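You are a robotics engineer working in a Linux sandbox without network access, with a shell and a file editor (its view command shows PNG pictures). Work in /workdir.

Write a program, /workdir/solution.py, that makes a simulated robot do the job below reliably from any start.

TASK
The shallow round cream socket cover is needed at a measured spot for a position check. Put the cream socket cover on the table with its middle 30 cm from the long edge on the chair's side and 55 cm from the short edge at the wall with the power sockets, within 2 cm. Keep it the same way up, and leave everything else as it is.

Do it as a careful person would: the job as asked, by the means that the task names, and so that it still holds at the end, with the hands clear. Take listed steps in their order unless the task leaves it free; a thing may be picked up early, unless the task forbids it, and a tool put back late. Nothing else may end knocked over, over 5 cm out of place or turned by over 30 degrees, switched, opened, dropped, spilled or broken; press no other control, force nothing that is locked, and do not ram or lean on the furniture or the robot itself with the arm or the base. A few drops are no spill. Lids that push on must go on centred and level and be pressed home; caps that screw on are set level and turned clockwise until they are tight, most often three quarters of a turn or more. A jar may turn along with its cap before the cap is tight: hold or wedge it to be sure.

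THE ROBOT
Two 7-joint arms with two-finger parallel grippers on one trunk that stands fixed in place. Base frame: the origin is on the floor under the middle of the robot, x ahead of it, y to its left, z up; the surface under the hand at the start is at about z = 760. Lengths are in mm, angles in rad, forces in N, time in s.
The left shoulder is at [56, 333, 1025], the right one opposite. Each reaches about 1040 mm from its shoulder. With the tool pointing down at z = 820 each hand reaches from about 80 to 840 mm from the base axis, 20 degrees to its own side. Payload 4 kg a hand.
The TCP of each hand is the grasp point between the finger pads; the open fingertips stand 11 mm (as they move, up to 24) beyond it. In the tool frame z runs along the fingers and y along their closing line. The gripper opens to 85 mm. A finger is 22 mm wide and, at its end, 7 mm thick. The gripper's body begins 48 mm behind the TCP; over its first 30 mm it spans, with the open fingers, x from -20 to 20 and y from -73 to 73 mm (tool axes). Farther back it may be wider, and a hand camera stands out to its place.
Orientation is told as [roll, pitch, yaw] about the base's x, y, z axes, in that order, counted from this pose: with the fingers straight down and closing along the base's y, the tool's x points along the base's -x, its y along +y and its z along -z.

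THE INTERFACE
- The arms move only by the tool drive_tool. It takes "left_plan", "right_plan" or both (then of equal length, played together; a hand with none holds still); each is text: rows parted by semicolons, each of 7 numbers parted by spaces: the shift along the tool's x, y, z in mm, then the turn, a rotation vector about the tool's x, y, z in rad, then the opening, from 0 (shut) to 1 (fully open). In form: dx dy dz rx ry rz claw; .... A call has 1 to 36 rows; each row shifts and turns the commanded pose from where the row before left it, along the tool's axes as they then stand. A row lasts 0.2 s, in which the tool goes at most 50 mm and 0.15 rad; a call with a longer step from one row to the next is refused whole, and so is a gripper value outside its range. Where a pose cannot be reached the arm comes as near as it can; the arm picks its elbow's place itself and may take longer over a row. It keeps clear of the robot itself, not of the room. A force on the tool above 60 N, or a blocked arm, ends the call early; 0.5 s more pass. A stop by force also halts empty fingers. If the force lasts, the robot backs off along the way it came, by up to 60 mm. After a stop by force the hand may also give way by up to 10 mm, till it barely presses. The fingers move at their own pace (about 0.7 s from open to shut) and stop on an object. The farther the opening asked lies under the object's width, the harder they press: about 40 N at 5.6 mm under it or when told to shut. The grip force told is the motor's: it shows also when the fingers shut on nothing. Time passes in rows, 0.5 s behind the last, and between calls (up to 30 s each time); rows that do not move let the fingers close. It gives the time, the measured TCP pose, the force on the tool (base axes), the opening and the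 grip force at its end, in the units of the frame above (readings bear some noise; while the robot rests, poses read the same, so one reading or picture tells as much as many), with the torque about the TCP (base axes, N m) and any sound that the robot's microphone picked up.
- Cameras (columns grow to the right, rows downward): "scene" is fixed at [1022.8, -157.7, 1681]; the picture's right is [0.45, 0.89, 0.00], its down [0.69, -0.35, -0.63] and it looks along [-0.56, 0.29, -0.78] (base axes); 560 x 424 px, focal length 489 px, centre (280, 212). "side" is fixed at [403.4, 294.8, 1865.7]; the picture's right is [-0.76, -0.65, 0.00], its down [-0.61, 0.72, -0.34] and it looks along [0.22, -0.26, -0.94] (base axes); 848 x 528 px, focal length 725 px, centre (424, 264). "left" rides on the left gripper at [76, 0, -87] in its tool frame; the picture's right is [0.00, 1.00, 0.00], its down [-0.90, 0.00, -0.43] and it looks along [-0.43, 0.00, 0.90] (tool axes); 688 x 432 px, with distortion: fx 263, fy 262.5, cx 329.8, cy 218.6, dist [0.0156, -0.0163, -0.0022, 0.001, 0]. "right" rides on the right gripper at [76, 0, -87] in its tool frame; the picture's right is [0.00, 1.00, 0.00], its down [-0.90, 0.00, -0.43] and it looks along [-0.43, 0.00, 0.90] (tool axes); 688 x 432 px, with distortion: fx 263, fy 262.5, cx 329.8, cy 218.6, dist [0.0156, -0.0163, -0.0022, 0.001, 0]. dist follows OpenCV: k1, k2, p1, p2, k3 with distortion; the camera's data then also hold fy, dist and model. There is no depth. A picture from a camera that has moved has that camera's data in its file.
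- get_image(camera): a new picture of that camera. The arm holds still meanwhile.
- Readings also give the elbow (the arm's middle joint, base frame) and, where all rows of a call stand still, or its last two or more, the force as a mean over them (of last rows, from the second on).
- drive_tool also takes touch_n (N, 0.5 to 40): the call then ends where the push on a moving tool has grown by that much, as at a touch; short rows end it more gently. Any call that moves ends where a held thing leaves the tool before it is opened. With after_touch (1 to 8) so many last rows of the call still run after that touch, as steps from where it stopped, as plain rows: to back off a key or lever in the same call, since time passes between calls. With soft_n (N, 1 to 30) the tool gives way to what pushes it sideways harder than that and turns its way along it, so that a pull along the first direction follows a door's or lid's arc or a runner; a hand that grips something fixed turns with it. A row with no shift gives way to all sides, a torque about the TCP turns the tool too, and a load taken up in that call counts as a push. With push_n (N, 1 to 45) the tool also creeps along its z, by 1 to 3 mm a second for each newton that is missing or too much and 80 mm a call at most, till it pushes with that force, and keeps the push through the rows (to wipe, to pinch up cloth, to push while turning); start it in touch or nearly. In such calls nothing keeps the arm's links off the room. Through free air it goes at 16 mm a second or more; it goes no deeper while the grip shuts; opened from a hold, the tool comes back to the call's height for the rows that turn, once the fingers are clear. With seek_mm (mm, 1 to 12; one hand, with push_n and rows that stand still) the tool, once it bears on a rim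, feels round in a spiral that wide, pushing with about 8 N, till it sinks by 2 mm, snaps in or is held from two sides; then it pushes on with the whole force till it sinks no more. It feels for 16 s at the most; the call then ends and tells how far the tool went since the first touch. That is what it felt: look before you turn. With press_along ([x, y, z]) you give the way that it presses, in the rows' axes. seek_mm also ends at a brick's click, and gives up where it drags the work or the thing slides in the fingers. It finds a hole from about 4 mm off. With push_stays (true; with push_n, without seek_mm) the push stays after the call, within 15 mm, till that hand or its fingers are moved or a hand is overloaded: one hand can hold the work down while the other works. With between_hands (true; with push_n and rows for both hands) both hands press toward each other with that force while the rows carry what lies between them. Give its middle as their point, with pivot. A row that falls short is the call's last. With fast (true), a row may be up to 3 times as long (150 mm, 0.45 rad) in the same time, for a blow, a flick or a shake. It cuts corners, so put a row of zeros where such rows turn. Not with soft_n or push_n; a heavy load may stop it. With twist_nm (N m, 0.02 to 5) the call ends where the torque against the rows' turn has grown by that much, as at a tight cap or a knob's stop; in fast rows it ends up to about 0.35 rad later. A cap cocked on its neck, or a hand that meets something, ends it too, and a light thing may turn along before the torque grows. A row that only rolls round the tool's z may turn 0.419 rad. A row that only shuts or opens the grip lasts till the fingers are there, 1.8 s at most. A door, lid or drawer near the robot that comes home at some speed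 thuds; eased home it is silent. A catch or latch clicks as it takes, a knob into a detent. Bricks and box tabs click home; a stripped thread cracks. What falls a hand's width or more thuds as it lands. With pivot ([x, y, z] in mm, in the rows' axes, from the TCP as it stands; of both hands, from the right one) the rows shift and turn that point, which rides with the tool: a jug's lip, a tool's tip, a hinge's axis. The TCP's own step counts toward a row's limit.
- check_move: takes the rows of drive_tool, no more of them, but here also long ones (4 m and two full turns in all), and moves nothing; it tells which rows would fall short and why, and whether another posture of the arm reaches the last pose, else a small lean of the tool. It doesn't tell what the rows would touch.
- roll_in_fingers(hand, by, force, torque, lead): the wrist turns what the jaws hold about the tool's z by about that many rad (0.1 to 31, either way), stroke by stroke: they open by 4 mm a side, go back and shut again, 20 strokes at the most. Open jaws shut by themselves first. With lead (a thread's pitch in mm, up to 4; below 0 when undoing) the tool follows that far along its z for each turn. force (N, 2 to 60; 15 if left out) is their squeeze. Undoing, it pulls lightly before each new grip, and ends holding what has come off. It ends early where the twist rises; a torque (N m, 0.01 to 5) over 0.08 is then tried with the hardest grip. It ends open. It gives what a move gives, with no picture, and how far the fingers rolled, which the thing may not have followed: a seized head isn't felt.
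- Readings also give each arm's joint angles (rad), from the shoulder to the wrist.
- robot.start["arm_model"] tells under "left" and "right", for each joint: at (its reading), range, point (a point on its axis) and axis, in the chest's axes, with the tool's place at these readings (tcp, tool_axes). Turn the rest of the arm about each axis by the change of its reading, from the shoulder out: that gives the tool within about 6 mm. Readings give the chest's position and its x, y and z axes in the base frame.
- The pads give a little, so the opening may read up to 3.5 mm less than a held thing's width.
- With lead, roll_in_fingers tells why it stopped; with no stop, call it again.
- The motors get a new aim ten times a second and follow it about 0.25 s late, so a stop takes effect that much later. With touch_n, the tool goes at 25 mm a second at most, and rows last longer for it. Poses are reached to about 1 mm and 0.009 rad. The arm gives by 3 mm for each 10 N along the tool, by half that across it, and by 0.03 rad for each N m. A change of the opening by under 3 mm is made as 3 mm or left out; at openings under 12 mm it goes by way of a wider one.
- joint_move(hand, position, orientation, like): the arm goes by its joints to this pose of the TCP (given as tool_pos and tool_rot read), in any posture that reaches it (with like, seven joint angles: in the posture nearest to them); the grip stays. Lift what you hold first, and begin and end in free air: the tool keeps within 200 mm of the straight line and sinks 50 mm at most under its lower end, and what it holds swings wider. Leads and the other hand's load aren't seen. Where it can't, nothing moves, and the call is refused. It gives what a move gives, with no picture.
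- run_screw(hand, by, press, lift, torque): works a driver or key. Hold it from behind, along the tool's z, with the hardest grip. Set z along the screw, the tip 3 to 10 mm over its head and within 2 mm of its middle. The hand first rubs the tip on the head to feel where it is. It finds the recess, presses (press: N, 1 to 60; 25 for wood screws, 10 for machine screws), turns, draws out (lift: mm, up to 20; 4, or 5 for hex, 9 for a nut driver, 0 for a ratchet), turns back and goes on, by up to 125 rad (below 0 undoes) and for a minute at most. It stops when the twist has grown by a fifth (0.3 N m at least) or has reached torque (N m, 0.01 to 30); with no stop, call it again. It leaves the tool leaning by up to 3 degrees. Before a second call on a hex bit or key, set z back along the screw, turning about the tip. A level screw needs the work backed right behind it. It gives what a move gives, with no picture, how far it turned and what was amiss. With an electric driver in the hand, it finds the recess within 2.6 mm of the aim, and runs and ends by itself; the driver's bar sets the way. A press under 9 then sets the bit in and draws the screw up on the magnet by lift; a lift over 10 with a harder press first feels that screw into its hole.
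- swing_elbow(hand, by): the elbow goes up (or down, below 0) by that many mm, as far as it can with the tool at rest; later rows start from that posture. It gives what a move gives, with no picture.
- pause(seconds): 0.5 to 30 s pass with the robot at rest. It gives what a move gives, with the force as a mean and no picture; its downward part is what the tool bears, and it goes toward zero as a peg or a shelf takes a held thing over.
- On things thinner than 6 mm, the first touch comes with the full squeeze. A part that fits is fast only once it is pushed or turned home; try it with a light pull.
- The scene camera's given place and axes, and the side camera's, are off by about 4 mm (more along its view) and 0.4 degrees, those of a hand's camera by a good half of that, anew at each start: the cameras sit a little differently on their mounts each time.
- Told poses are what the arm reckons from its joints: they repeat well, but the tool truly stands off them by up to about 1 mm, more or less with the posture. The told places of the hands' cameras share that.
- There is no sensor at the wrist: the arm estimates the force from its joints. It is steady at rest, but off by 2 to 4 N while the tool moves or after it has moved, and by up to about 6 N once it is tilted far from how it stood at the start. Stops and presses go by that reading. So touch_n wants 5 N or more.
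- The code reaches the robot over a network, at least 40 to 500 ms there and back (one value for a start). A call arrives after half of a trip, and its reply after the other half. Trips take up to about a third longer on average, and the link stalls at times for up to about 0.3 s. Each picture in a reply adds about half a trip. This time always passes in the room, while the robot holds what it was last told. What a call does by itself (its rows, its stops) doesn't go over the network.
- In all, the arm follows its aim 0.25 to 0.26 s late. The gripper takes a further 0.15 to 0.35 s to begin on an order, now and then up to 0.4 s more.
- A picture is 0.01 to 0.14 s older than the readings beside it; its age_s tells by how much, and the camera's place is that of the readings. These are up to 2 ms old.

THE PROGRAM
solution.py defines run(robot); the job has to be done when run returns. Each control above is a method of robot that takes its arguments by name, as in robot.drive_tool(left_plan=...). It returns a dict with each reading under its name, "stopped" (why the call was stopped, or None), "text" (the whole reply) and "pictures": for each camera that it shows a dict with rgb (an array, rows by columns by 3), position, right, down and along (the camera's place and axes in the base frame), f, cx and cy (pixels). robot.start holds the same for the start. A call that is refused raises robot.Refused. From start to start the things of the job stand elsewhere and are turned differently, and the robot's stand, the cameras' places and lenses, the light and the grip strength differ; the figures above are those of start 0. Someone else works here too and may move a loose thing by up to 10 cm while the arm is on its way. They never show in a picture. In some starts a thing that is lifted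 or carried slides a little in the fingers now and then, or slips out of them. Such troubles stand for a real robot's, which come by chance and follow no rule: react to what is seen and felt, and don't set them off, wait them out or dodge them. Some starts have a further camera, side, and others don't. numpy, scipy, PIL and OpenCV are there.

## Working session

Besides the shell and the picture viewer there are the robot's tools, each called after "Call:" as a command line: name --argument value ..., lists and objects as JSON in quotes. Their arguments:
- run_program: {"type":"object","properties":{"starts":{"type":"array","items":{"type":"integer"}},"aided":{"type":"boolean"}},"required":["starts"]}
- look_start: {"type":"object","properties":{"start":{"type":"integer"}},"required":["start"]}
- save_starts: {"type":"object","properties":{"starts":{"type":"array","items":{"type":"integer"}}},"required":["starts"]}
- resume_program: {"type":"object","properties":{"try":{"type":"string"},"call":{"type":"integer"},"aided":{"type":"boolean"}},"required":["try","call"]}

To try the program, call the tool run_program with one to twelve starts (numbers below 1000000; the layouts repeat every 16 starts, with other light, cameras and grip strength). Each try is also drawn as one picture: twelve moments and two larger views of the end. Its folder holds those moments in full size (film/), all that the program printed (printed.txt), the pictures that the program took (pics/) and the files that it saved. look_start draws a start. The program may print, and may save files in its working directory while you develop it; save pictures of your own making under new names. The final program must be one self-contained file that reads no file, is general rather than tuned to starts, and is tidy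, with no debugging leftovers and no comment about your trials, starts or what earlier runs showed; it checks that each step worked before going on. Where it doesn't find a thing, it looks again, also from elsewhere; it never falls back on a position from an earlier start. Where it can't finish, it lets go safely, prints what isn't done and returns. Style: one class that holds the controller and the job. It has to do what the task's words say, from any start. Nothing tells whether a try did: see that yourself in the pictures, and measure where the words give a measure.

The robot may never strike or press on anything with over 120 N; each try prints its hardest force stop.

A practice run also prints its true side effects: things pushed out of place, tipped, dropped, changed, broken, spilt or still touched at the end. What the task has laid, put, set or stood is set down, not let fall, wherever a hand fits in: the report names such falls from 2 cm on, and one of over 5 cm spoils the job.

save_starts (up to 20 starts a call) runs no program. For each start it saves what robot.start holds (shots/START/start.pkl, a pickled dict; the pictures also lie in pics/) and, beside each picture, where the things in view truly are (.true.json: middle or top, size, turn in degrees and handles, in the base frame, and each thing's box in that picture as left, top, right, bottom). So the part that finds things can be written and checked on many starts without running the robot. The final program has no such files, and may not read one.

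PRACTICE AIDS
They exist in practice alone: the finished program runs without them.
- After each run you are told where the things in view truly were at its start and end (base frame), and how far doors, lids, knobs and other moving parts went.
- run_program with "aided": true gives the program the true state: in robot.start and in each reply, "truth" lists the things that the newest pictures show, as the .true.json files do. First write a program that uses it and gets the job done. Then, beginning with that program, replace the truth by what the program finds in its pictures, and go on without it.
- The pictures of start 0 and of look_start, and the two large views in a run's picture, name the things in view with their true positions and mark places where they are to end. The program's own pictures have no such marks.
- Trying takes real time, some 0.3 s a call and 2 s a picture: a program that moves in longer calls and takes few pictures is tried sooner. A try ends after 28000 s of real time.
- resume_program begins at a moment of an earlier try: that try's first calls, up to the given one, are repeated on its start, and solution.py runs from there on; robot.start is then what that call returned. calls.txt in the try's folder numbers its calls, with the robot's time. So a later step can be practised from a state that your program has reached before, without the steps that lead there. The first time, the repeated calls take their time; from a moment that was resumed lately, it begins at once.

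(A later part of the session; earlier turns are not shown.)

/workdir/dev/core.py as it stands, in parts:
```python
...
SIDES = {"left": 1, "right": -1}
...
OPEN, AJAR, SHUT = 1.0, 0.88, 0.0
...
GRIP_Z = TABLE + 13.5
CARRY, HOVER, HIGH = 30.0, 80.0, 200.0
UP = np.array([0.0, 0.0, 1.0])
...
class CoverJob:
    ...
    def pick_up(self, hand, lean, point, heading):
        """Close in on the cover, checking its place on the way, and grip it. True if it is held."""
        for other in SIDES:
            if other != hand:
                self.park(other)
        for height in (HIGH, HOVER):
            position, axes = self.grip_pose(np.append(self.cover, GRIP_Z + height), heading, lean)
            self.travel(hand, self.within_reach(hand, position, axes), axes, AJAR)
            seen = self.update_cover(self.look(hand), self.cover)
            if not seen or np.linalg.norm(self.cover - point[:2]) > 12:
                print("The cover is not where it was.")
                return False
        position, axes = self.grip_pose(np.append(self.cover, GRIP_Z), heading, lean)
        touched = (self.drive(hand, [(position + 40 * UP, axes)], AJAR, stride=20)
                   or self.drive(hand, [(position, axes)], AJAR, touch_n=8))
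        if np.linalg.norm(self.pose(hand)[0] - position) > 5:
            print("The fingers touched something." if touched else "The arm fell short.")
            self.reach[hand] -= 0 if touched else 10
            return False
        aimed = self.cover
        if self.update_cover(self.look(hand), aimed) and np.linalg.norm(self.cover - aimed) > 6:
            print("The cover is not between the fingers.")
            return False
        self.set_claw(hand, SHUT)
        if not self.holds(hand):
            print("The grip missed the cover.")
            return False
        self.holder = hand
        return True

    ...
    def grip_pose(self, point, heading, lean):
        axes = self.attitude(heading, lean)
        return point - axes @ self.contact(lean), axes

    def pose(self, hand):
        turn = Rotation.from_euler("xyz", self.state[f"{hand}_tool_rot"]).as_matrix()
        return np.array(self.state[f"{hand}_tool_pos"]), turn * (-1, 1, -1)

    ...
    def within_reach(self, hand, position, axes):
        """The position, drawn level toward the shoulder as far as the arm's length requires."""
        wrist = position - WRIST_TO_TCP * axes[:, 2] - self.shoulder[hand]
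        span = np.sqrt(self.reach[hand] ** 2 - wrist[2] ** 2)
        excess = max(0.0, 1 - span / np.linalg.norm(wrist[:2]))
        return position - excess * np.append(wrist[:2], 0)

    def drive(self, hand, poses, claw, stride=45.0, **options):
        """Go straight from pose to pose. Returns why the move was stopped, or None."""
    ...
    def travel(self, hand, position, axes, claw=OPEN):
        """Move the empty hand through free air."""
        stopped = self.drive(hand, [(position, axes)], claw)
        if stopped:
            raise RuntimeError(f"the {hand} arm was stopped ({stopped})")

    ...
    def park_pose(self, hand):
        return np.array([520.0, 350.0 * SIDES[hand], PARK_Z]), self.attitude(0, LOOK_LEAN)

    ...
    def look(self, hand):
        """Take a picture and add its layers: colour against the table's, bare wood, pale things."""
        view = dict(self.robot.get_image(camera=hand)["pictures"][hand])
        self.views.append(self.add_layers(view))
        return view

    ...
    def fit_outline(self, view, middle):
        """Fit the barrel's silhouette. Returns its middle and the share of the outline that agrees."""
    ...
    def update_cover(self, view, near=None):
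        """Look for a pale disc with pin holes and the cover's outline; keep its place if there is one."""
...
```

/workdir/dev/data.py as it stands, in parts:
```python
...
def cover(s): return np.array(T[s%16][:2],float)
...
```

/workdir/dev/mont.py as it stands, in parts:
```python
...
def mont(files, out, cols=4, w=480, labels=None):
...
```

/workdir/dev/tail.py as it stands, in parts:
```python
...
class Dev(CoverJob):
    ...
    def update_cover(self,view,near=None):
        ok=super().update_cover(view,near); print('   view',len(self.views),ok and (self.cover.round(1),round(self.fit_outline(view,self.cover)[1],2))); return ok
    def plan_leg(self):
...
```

View /workdir/runs/007_start22/film.png

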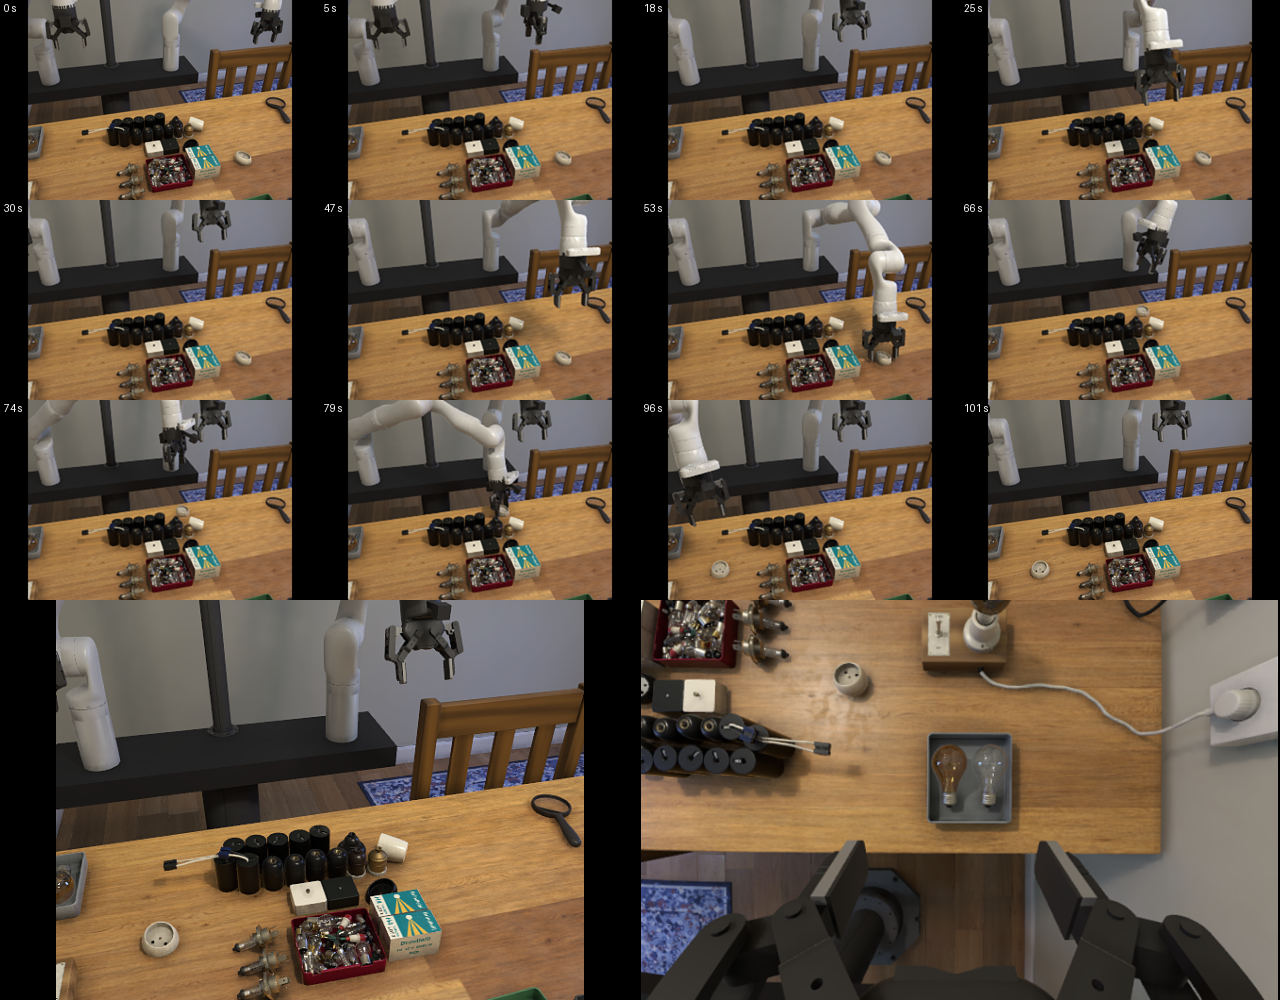

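```bash
cd /workdir/runs && for s in 16 17 22 26; do echo == $s; grep -v '^   \[' 007_start$s/printed.txt | sed 's/np.float64//; s/array//' | tr '\n' '|' | sed 's/|   / ; /g' | tr '|' '\n'; done; grep '^   \[' 007_start26/printed.txt | sed -n 20,45p | cut -c1-220
```

```text
== 16
   view 4 (([760.8, 315.4]), (0.9))
Table corner [ 355. -729.], goal [ 657. -179.], cover [761. 315.].
The left hand takes the cover to [430. 241.]. ; lean 10.0 headings [60. 38. 30. 30. 30. 30. 30. 30.] top 803.5 ; view 13 (([762.6, 316.9]), (1.0)) ; view 14 (([762.8, 316.6]), (1.0)) ; view 15 (([763.1, 316.9]), (0.71)) ; view 16 (([430.5, 241.7]), (1.0))
The cover is at [430. 242.].
The right hand takes the cover to [ 657. -179.]. ; lean 0.0 headings [30. 30. 38. 38. 38. 38. 38. 38. 38. 38. 30. 30.] top 803.5 ; view 17 (([427.7, 241.7]), (1.0)) ; view 18 (([426.5, 240.5]), (0.99)) ; view 19 False ; view 20 (([ 656. , -178.8]), (1.0)) ; view 21 (([ 655.7, -176.3]), (0.94))
Done: the cover stands 299 mm from the long edge and 551 mm from the short edge.
== 17
   view 4 (([751.3, 258.6]), (0.74))
Table corner [ 457. -777.], goal [ 759. -229.], cover [751. 259.].
The left hand takes the cover to [ 541. -192.]. ; lean 10.0 headings [-15. -15. -15. -15. -15. -30. -45. -45. -45. -45. -45. -45. -45.] top 803.5 ; view 13 (([746.5, 259.3]), (0.99)) ; view 14 (([745.5, 259. ]), (1.0))
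The fingers touched something. ; view 15 (([769.9, 309.6]), (1.0))
The cover is at [770. 310.].
The left hand takes the cover to [ 541. -194.]. ; lean 10.0 headings [ -7.  -7.  -7.  -7.  -7. -30. -45. -45. -45. -45. -45. -45. -45.] top 803.5 ; view 16 (([770.8, 310.3]), (1.0)) ; view 17 (([770.1, 309.5]), (1.0)) ; view 18 (([769.4, 309.2]), (0.9)) ; view 19 (([ 542.2, -192.8]), (1.0))
The cover is at [ 542. -193.].
The right hand takes the cover to [ 759. -229.]. ; lean 10.0 headings [30. 30. 30. 30. 22. 22.] top 803.5 ; view 20 (([ 539.1, -193.5]), (1.0)) ; view 21 (([ 539.1, -193.7]), (1.0)) ; view 22 (([ 539.6, -194.3]), (0.89)) ; view 23 (([ 759. , -226.6]), (1.0)) ; view 24 (([ 758.3, -225.6]), (0.96))
Done: the cover stands 300 mm from the long edge and 552 mm from the short edge.
== 22
   view 4 (([843.4, 349.2]), (0.68))
Table corner [ 457. -732.], goal [ 758. -183.], cover [843. 349.].
The left hand takes the cover to [532. 242.]. ; lean 20.0 headings [ -7.  -7.  -7.  -7. -15. -38. -60. -75.] top 803.5 ; view 13 (([844.3, 350.7]), (1.0)) ; view 14 (([844.5, 350.8]), (1.0)) ; view 15 (([844.5, 350.6]), (1.0)) ; view 16 (([530.7, 241.7]), (1.0))
The cover is at [531. 242.].
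The right hand takes the cover to [ 758. -183.]. ; lean 10.0 headings [45. 30. 30. 38. 38. 38. 38. 38. 38. 38. 38. 22.] top 803.5 ; view 17 (([534.1, 238.7]), (1.0)) ; view 18 (([533.9, 239.1]), (1.0)) ; view 19 (([533.8, 239.6]), (0.78)) ; view 20 (([ 761.3, -184.1]), (1.0)) ; view 21 (([ 759.1, -185.3]), (0.99))
Done: the cover stands 303 mm from the long edge and 548 mm from the short edge.
== 26
   view 4 (([848.3, 246.2]), (0.71))
Table corner [ 457. -774.], goal [ 758. -224.], cover [848. 246.].
The left hand takes the cover to [535. 226.]. ; lean 40.0 headings [-60. -53. -53. -53. -53. -60. -75. -98.] top 803.5 ; view 13 (([843.6, 249.7]), (1.0)) ; view 14 (([843.2, 249. ]), (1.0)) ; view 15 (([843.4, 249.2]), (1.0)) ; view 16 (([530.4, 226.1]), (0.99))
The cover is at [530. 226.].
The right hand takes the cover to [ 758. -224.]. ; lean 10.0 headings [45. 45. 38. 38. 38. 38. 38. 38. 38. 38. 45. 30. 22.] top 803.5 ; view 17 (([531.4, 228.8]), (1.0)) ; view 18 (([532.2, 228.2]), (1.0)) ; view 19 (([533. , 228.9]), (0.99)) ; view 20 (([ 757.4, -221.5]), (1.0)) ; view 21 (([ 756.8, -221.3]), (0.81))
Done: the cover stands 299 mm from the long edge and 553 mm from the short edge.
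   [50.0] left drive err [-0.4 -0.1 -0.2] 0.1deg pos [841.4, 252.9, 865.8] w 75.2 F [1.5, -0.5, -1.7] q [-0.24, 1.2, -0.37, 0.68, -0.35, 1.04, 1.34] elbow [437.0, 430.0, 1181.0]  
   [51.6] left drive err [0.9 0.8 0.9] 0.2deg pos [842.2, 253.1, 826.9] w 75.2 F [0.9, -0.1, -0.8] q [-0.25, 1.24, -0.38, 0.7, -0.35, 0.98, 1.38] elbow [444.0, 434.0, 1162.0]  
   [53.9] left drive{'touch_n': 8} err [-0.2 -0.7 -0.2] 0.1deg pos [841.1, 251.6, 785.8] w 75.2 F [2.1, 0.2, 1.0] q [-0.25, 1.3, -0.39, 0.72, -0.35, 0.92, 1.42] elbow [450.0, 437.0, 1140.0]  
   [56.3] left claw 0.0 pos [841.7, 251.7, 787.5] w 55.2 F [1.4, 0.7, 2.5] q [-0.25, 1.3, -0.39, 0.7, -0.35, 0.94, 1.41] elbow [451.0, 436.0, 1139.0]  
   [57.4] left drive err [-1.  -0.6 -2. ] 0.1deg pos [840.7, 251.1, 814.0] w 55.2 F [-0.5, 0.5, -0.5] q [-0.25, 1.26, -0.39, 0.7, -0.35, 0.97, 1.38] elbow [446.0, 434.0, 1155.0]  
   [62.5] left drive err [ 0.5  1.6 -0.4] 0.2deg pos [535.8, 231.0, 815.6] w 54.5 F [1.7, 0.0, -2.0] q [-0.57, 0.98, -0.66, 1.6, -0.18, 0.87, 1.95] elbow [348.0, 524.0, 1262.0]  
   [63.4] left drive err [-0.1  0.  -0.2] 0.4deg pos [535.2, 229.4, 800.8] w 54.5 F [1.3, -0.9, -1.3] q [-0.57, 1.0, -0.65, 1.62, -0.18, 0.83, 1.96] elbow [354.0, 526.0, 1254.0]  
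   [65.0] left drive{'touch_n': 6} err [ 0.4 -0.2  7.3] 0.0deg pos [535.7, 229.2, 790.3] w 54.5 F [0.8, 0.0, -0.8] q [-0.57, 1.03, -0.65, 1.62, -0.17, 0.82, 1.97] elbow [358.0, 528.0, 1246.0] stopped in row 1 (left hand)
   [66.5] left claw 0.88 pos [535.7, 229.2, 790.3] w 75.2 F [0.8, 0.0, -1.5] q [-0.57, 1.03, -0.65, 1.62, -0.17, 0.82, 1.97] elbow [358.0, 528.0, 1246.0]  
   [67.8] left drive err [-0.1  0.1  0.5] 0.1deg pos [535.6, 229.3, 864.0] w 75.2 F [1.3, -0.9, -1.7] q [-0.59, 0.89, -0.69, 1.59, -0.19, 0.95, 1.9] elbow [327.0, 516.0, 1292.0]  
   [69.5] left drive err [-0.1  0.3 -0.4] 0.0deg pos [535.5, 229.6, 983.1] w 75.2 F [1.3, 0.0, -2.2] q [-0.61, 0.72, -0.75, 1.47, -0.24, 1.2, 1.79] elbow [279.0, 493.0, 1345.0]  
   [73.7] left drive err [0.5 1.1 0.2] 0.2deg pos [520.5, 351.1, 1080.2] w 85.2 F [2.0, -1.6, 0.4] q [-0.26, 0.07, -0.21, 1.77, -0.01, 0.87, 0.06] elbow [87.0, 343.0, 1445.0]  
   [77.1] right drive err [-0.9  0.6 -0.3] 0.2deg pos [517.1, 211.8, 985.3] w 75.2 F [2.6, 1.9, -0.6] q [0.79, 0.98, -0.36, 0.54, 0.33, 1.48, -0.19] elbow [309.0, -88.0, 1263.0]  
   [79.0] right drive err [ 0.6 -0.3  0.5] 0.1deg pos [531.5, 228.0, 866.1] w 75.2 F [1.7, -1.3, -1.4] q [0.78, 1.09, -0.34, 0.68, 0.34, 1.23, -0.22] elbow [329.0, -74.0, 1222.0]  
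   [80.6] right drive err [ 0.4 -0.1  0. ] 0.1deg pos [532.1, 227.6, 825.6] w 75.2 F [2.7, 1.3, -0.3] q [0.76, 1.13, -0.36, 0.74, 0.37, 1.14, -0.24] elbow [338.0, -72.0, 1208.0]  
   [82.9] right drive{'touch_n': 8} err [-0.3 -0.6  0. ] 0.6deg pos [531.4, 227.1, 785.6] w 75.2 F [1.6, -0.4, -0.3] q [0.76, 1.16, -0.34, 0.8, 0.39, 1.05, -0.25] elbow [342.0, -68.0, 1195.0]  
   [85.1] right claw 0.0 pos [531.6, 227.3, 786.6] w 55.5 F [2.0, -0.9, 1.9] q [0.76, 1.16, -0.35, 0.8, 0.38, 1.05, -0.25] elbow [343.0, -69.0, 1195.0]  
   [86.2] right drive err [-0.2  0.7 -1.2] 0.5deg pos [531.4, 228.0, 814.4] w 55.2 F [2.1, 0.3, -1.7] q [0.77, 1.14, -0.35, 0.75, 0.37, 1.12, -0.24] elbow [338.0, -70.0, 1204.0]  
   [94.3] right drive err [-0.9 -0.1  0.1] 0.4deg pos [756.6, -224.5, 815.7] w 54.5 F [1.7, -0.7, -0.7] q [-0.01, 1.06, -0.38, 0.93, 0.34, 1.02, 0.09] elbow [427.0, -340.0, 1231.0]  
   [95.5] right drive err [-0.1  0.2 -1. ] 0.3deg pos [757.4, -224.2, 799.6] w 54.5 F [-0.8, -0.3, 0.1] q [-0.01, 1.09, -0.37, 0.92, 0.34, 1.01, 0.09] elbow [432.0, -339.0, 1221.0]  
   [97.2] right drive{'touch_n': 6} err [-0.2  0.3  7.3] 0.4deg pos [757.3, -224.1, 789.9] w 54.5 F [1.0, 0.5, 0.9] q [-0.01, 1.1, -0.37, 0.93, 0.34, 0.99, 0.09] elbow [434.0, -339.0, 1218.0] stopped in row 1 (right hand
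   [98.5] right claw 0.88 pos [757.3, -224.1, 789.8] w 75.6 F [0.9, 0.6, 0.4] q [-0.01, 1.1, -0.37, 0.93, 0.34, 0.99, 0.09] elbow [434.0, -339.0, 1217.0]  
   [99.6] right drive err [ 0.1 -0.8  0.1] 0.1deg pos [757.4, -224.9, 863.6] w 75.6 F [-0.4, 1.1, -4.0] q [-0.01, 1.02, -0.38, 0.86, 0.31, 1.14, 0.11] elbow [417.0, -338.0, 1247.0]  
   [101.2] right drive err [0.9 0.7 0.2] 0.1deg pos [758.3, -224.2, 983.7] w 75.6 F [-0.5, 0.0, -2.2] q [0.04, 0.96, -0.38, 0.57, 0.28, 1.46, 0.16] elbow [405.0, -324.0, 1266.0]  
   [102.9] right drive err [ 0.2 -1.1  0.1] 0.2deg pos [666.4, -225.2, 1010.1] w 85.2 F [2.9, 1.9, -1.7] q [0.04, 0.49, -0.28, 1.44, 0.33, 0.82, -0.44] elbow [258.0, -329.0, 1396.0]  
   [105.1] right drive err [-0.5  1.   1.4] 0.4deg pos [519.5, -349.0, 1081.4] w 85.2 F [1.4, 1.0, -2.2] q [-0.36, 0.08, -0.32, 1.76, 0.02, 0.87, 0.03] elbow [86.0, -346.0, 1445.0]  
```

```bash
cd /workdir/runs && grep -n -B9 -A8 'fingers touched' 007_start17/printed.txt | cut -c1-260; ls 007_start17/pics | tr '\n' ' '; cd ../dev; python3 - <<'E'
import pickle; from mont import mont
v=pickle.load(open('../runs/007_start17/log.pkl','rb'))['views']
mont([p['rgb'][...,::-1].copy() for p in v[12:18]],'o.png',cols=3,w=600,labels=range(13,19))
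E
```

```text
20-Table corner [ 457. -777.], goal [ 759. -229.], cover [751. 259.].
21-The left hand takes the cover to [ 541. -192.].
22-   lean 10.0 headings [-15. -15. -15. -15. -15. -30. -45. -45. -45. -45. -45. -45. -45.] top 803.5
23-   [45.2] left drive err [ 0.5 -0.1  0.9] 0.2deg pos [751.1, 258.7, 986.5] w 75.2 F [-0.2, -0.8, 0.9] q [0.03, 0.9, -0.19, 0.67, 0.13, 1.4, 0.11] elbow [389.0, 325.0, 1287.0]  
24-   view 13 (array([746.5, 259.3]), np.float64(0.99))
25-   [46.9] left drive err [ 0.3 -0.7 -1.3] 0.3deg pos [746.1, 258.8, 864.3] w 75.2 F [0.0, 1.3, -1.6] q [0.01, 0.95, -0.18, 0.96, 0.13, 1.07, 0.1] elbow [403.0, 331.0, 1269.0]  
26-   view 14 (array([745.5, 259. ]), np.float64(1.0))
27-   [48.2] left drive err [0.  0.3 0.9] 0.4deg pos [744.8, 259.4, 826.5] w 75.2 F [-0.7, 0.4, 1.6] q [0.02, 0.98, -0.17, 1.02, 0.14, 0.97, 0.09] elbow [410.0, 330.0, 1259.0]  
28-   [50.7] left drive{'touch_n': 8} err [ 2.5  3.2 10.6] 0.9deg pos [747.3, 262.3, 796.2] w 75.2 F [0.6, -1.3, -0.9] q [0.02, 1.02, -0.16, 1.04, 0.15, 0.91, 0.09] elbow [419.0, 328.0, 1245.0] stopped in row 1 (left hand): the force on the tool changed by as 
29:The fingers touched something.
30-   [51.6] left claw 0.88 pos [747.2, 262.0, 796.1] w 75.2 F [0.7, -1.0, -0.7] q [0.02, 1.02, -0.16, 1.04, 0.15, 0.91, 0.09] elbow [419.0, 328.0, 1245.0]  
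31-   [52.6] left drive err [-0.4 -0.8 -0.7] 0.1deg pos [746.8, 261.2, 862.8] w 75.2 F [-0.4, 0.7, -1.7] q [0.02, 0.95, -0.17, 0.97, 0.14, 1.05, 0.09] elbow [401.0, 329.0, 1271.0]  
32-   view 15 (array([769.9, 309.6]), np.float64(1.0))
33-   [54.1] left drive err [0.8 0.5 0.9] 0.1deg pos [747.6, 261.7, 984.4] w 75.2 F [0.1, 0.6, 0.6] q [0.03, 0.88, -0.17, 0.72, 0.12, 1.37, 0.12] elbow [383.0, 325.0, 1295.0]  
34-The cover is at [770. 310.].
35-The left hand takes the cover to [ 541. -194.].
36-   lean 10.0 headings [ -7.  -7.  -7.  -7.  -7. -30. -45. -45. -45. -45. -45. -45. -45.] top 803.5
37-   [55.9] left drive err [-0.4 -0.4 -0.8] 0.6deg pos [768.8, 309.3, 984.8] w 75.2 F [-1.3, 0.7, 1.3] q [-0.02, 0.97, -0.14, 0.53, 0.1, 1.48, 0.08] elbow [406.0, 341.0, 1264.0]  
000_left.json 000_left.png 000_right.json 000_right.png 000_scene.json 000_scene.png 000_side.json 000_side.png 009_left.json 009_left.png 010_right.json 010_right.png 012_right.json 012_right.png 015_left.json 015_left.png 017_left.json 017_left.png 019_left.json 019_left.png 022_left.json 022_left.png 024_left.json 024_left.png 028_right.json 028_right.png 030_right.json 030_right.png 033_right.json 033_right.png 035_right.json 035_right.png 039_left.json 039_left.png 041_left.json 041_left.png 047_left.json 047_left.png 051_left.json 051_left.png 053_left.json 053_left.png 057_left.json 057_left.png 068_left.json 068_left.png 073_right.json 073_right.png 075_right.json 075_right.png 079_right.json 079_right.png 089_right.json 089_right.png 093_right.json 093_right.png 
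```

View /workdir/dev/o.png

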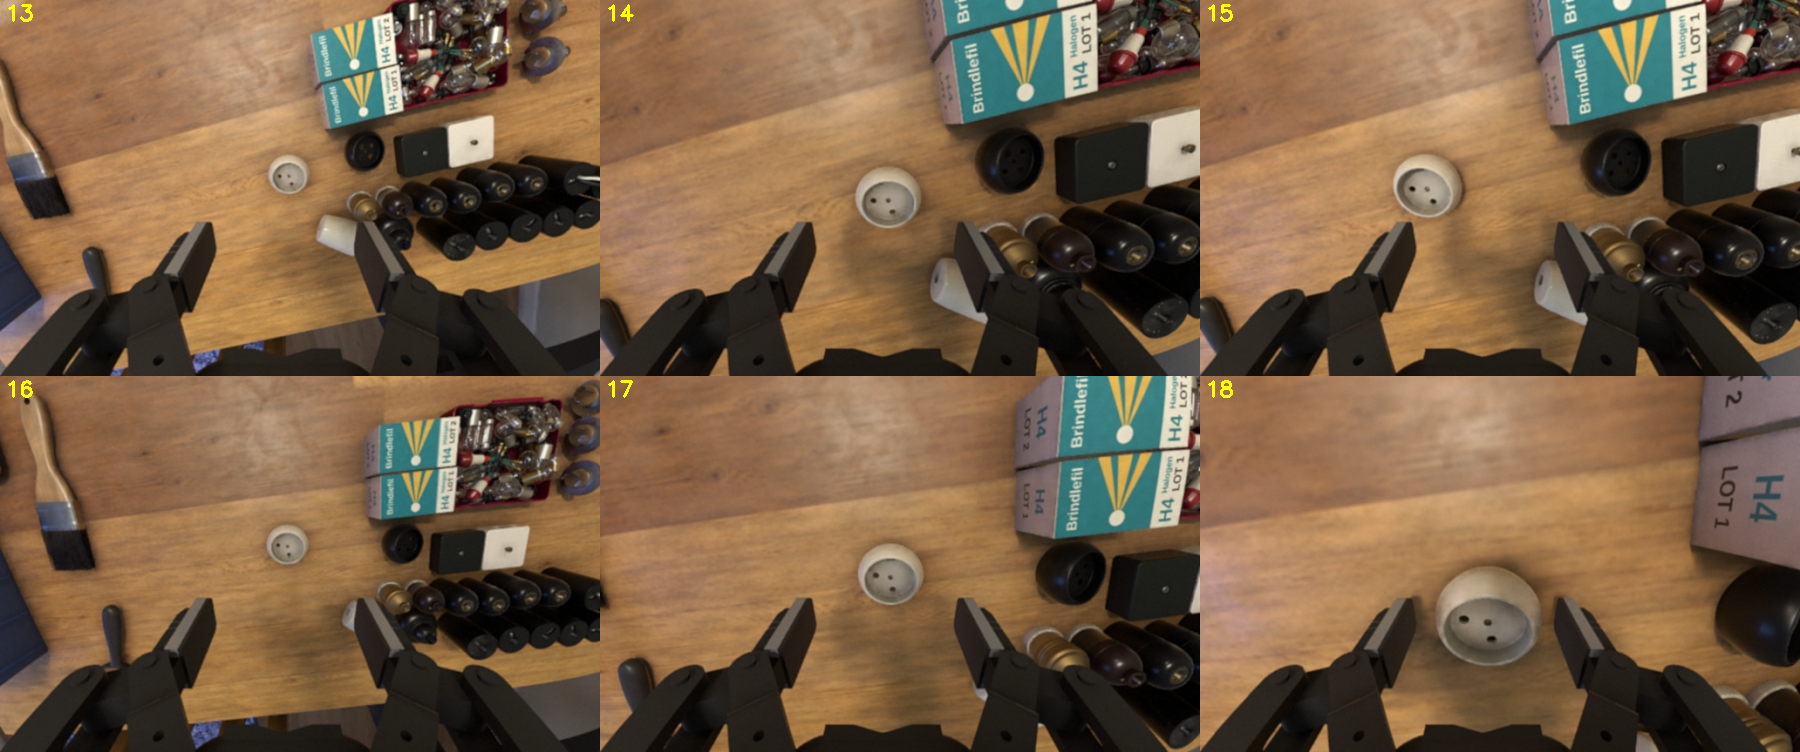

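```bash
cd /workdir && python3 - <<'E'
p='/workdir/dev/core.py'; s=open(p).read()
old=s[s.index('        for height in (HIGH, HOVER):'):s.index('        aimed = self.cover')]
new='''        for height in (HIGH, HOVER, LOW):
            position, axes = self.grip_pose(np.append(self.cover, GRIP_Z + height), heading, lean)
            if height == HIGH:
                self.travel(hand, self.within_reach(hand, position, axes), axes, AJAR)
            elif self.drive(hand, [(position, axes)], AJAR, stride=height / 2):
                print("The hand was stopped on its way down.")
                return False
            seen = self.update_cover(self.look(hand), self.cover)
            if not seen or np.linalg.norm(self.cover - point[:2]) > 12:
                print("The cover is not where it was.")
                return False
        position, axes = self.grip_pose(np.append(self.cover, GRIP_Z), heading, lean)
        touched = self.drive(hand, [(position, axes)], AJAR, touch_n=8)
        if np.linalg.norm(self.pose(hand)[0] - position) > 5:
            print("The fingers touched something." if touched else "The arm fell short.")
            self.reach[hand] -= 0 if touched else 10
            return False
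'''
s=s.replace(old,new)
s=s.replace('CARRY, HOVER, HIGH = 30.0, 80.0, 200.0','CARRY, LOW, HOVER, HIGH = 30.0, 40.0, 80.0, 200.0').replace('350.0 * SIDES[hand]','440.0 * SIDES[hand]')
open(p,'w').write(s)
p='/workdir/dev/tail.py'; s=open(p).read()
s=s.replace("import pickle\n","import pickle, builtins\nLOG=[]\ndef print(*a):\n    t=' '.join(map(str,a)); LOG.append(t)\n    if not t.startswith('   '): builtins.print(t)\n").replace("        keep=(","        open('log.txt','w').write('\\n'.join(LOG))\n        keep=(")
s=s.replace("ok and (self.cover.round(1),round(self.fit_outline(view,self.cover)[1],2))","ok and (self.cover.round(1).tolist(),round(float(self.fit_outline(view,self.cover)[1]),2))")
open(p,'w').write(s)
E
cat dev/core.py dev/tail.py > solution.py
```

```text
(no output)
```

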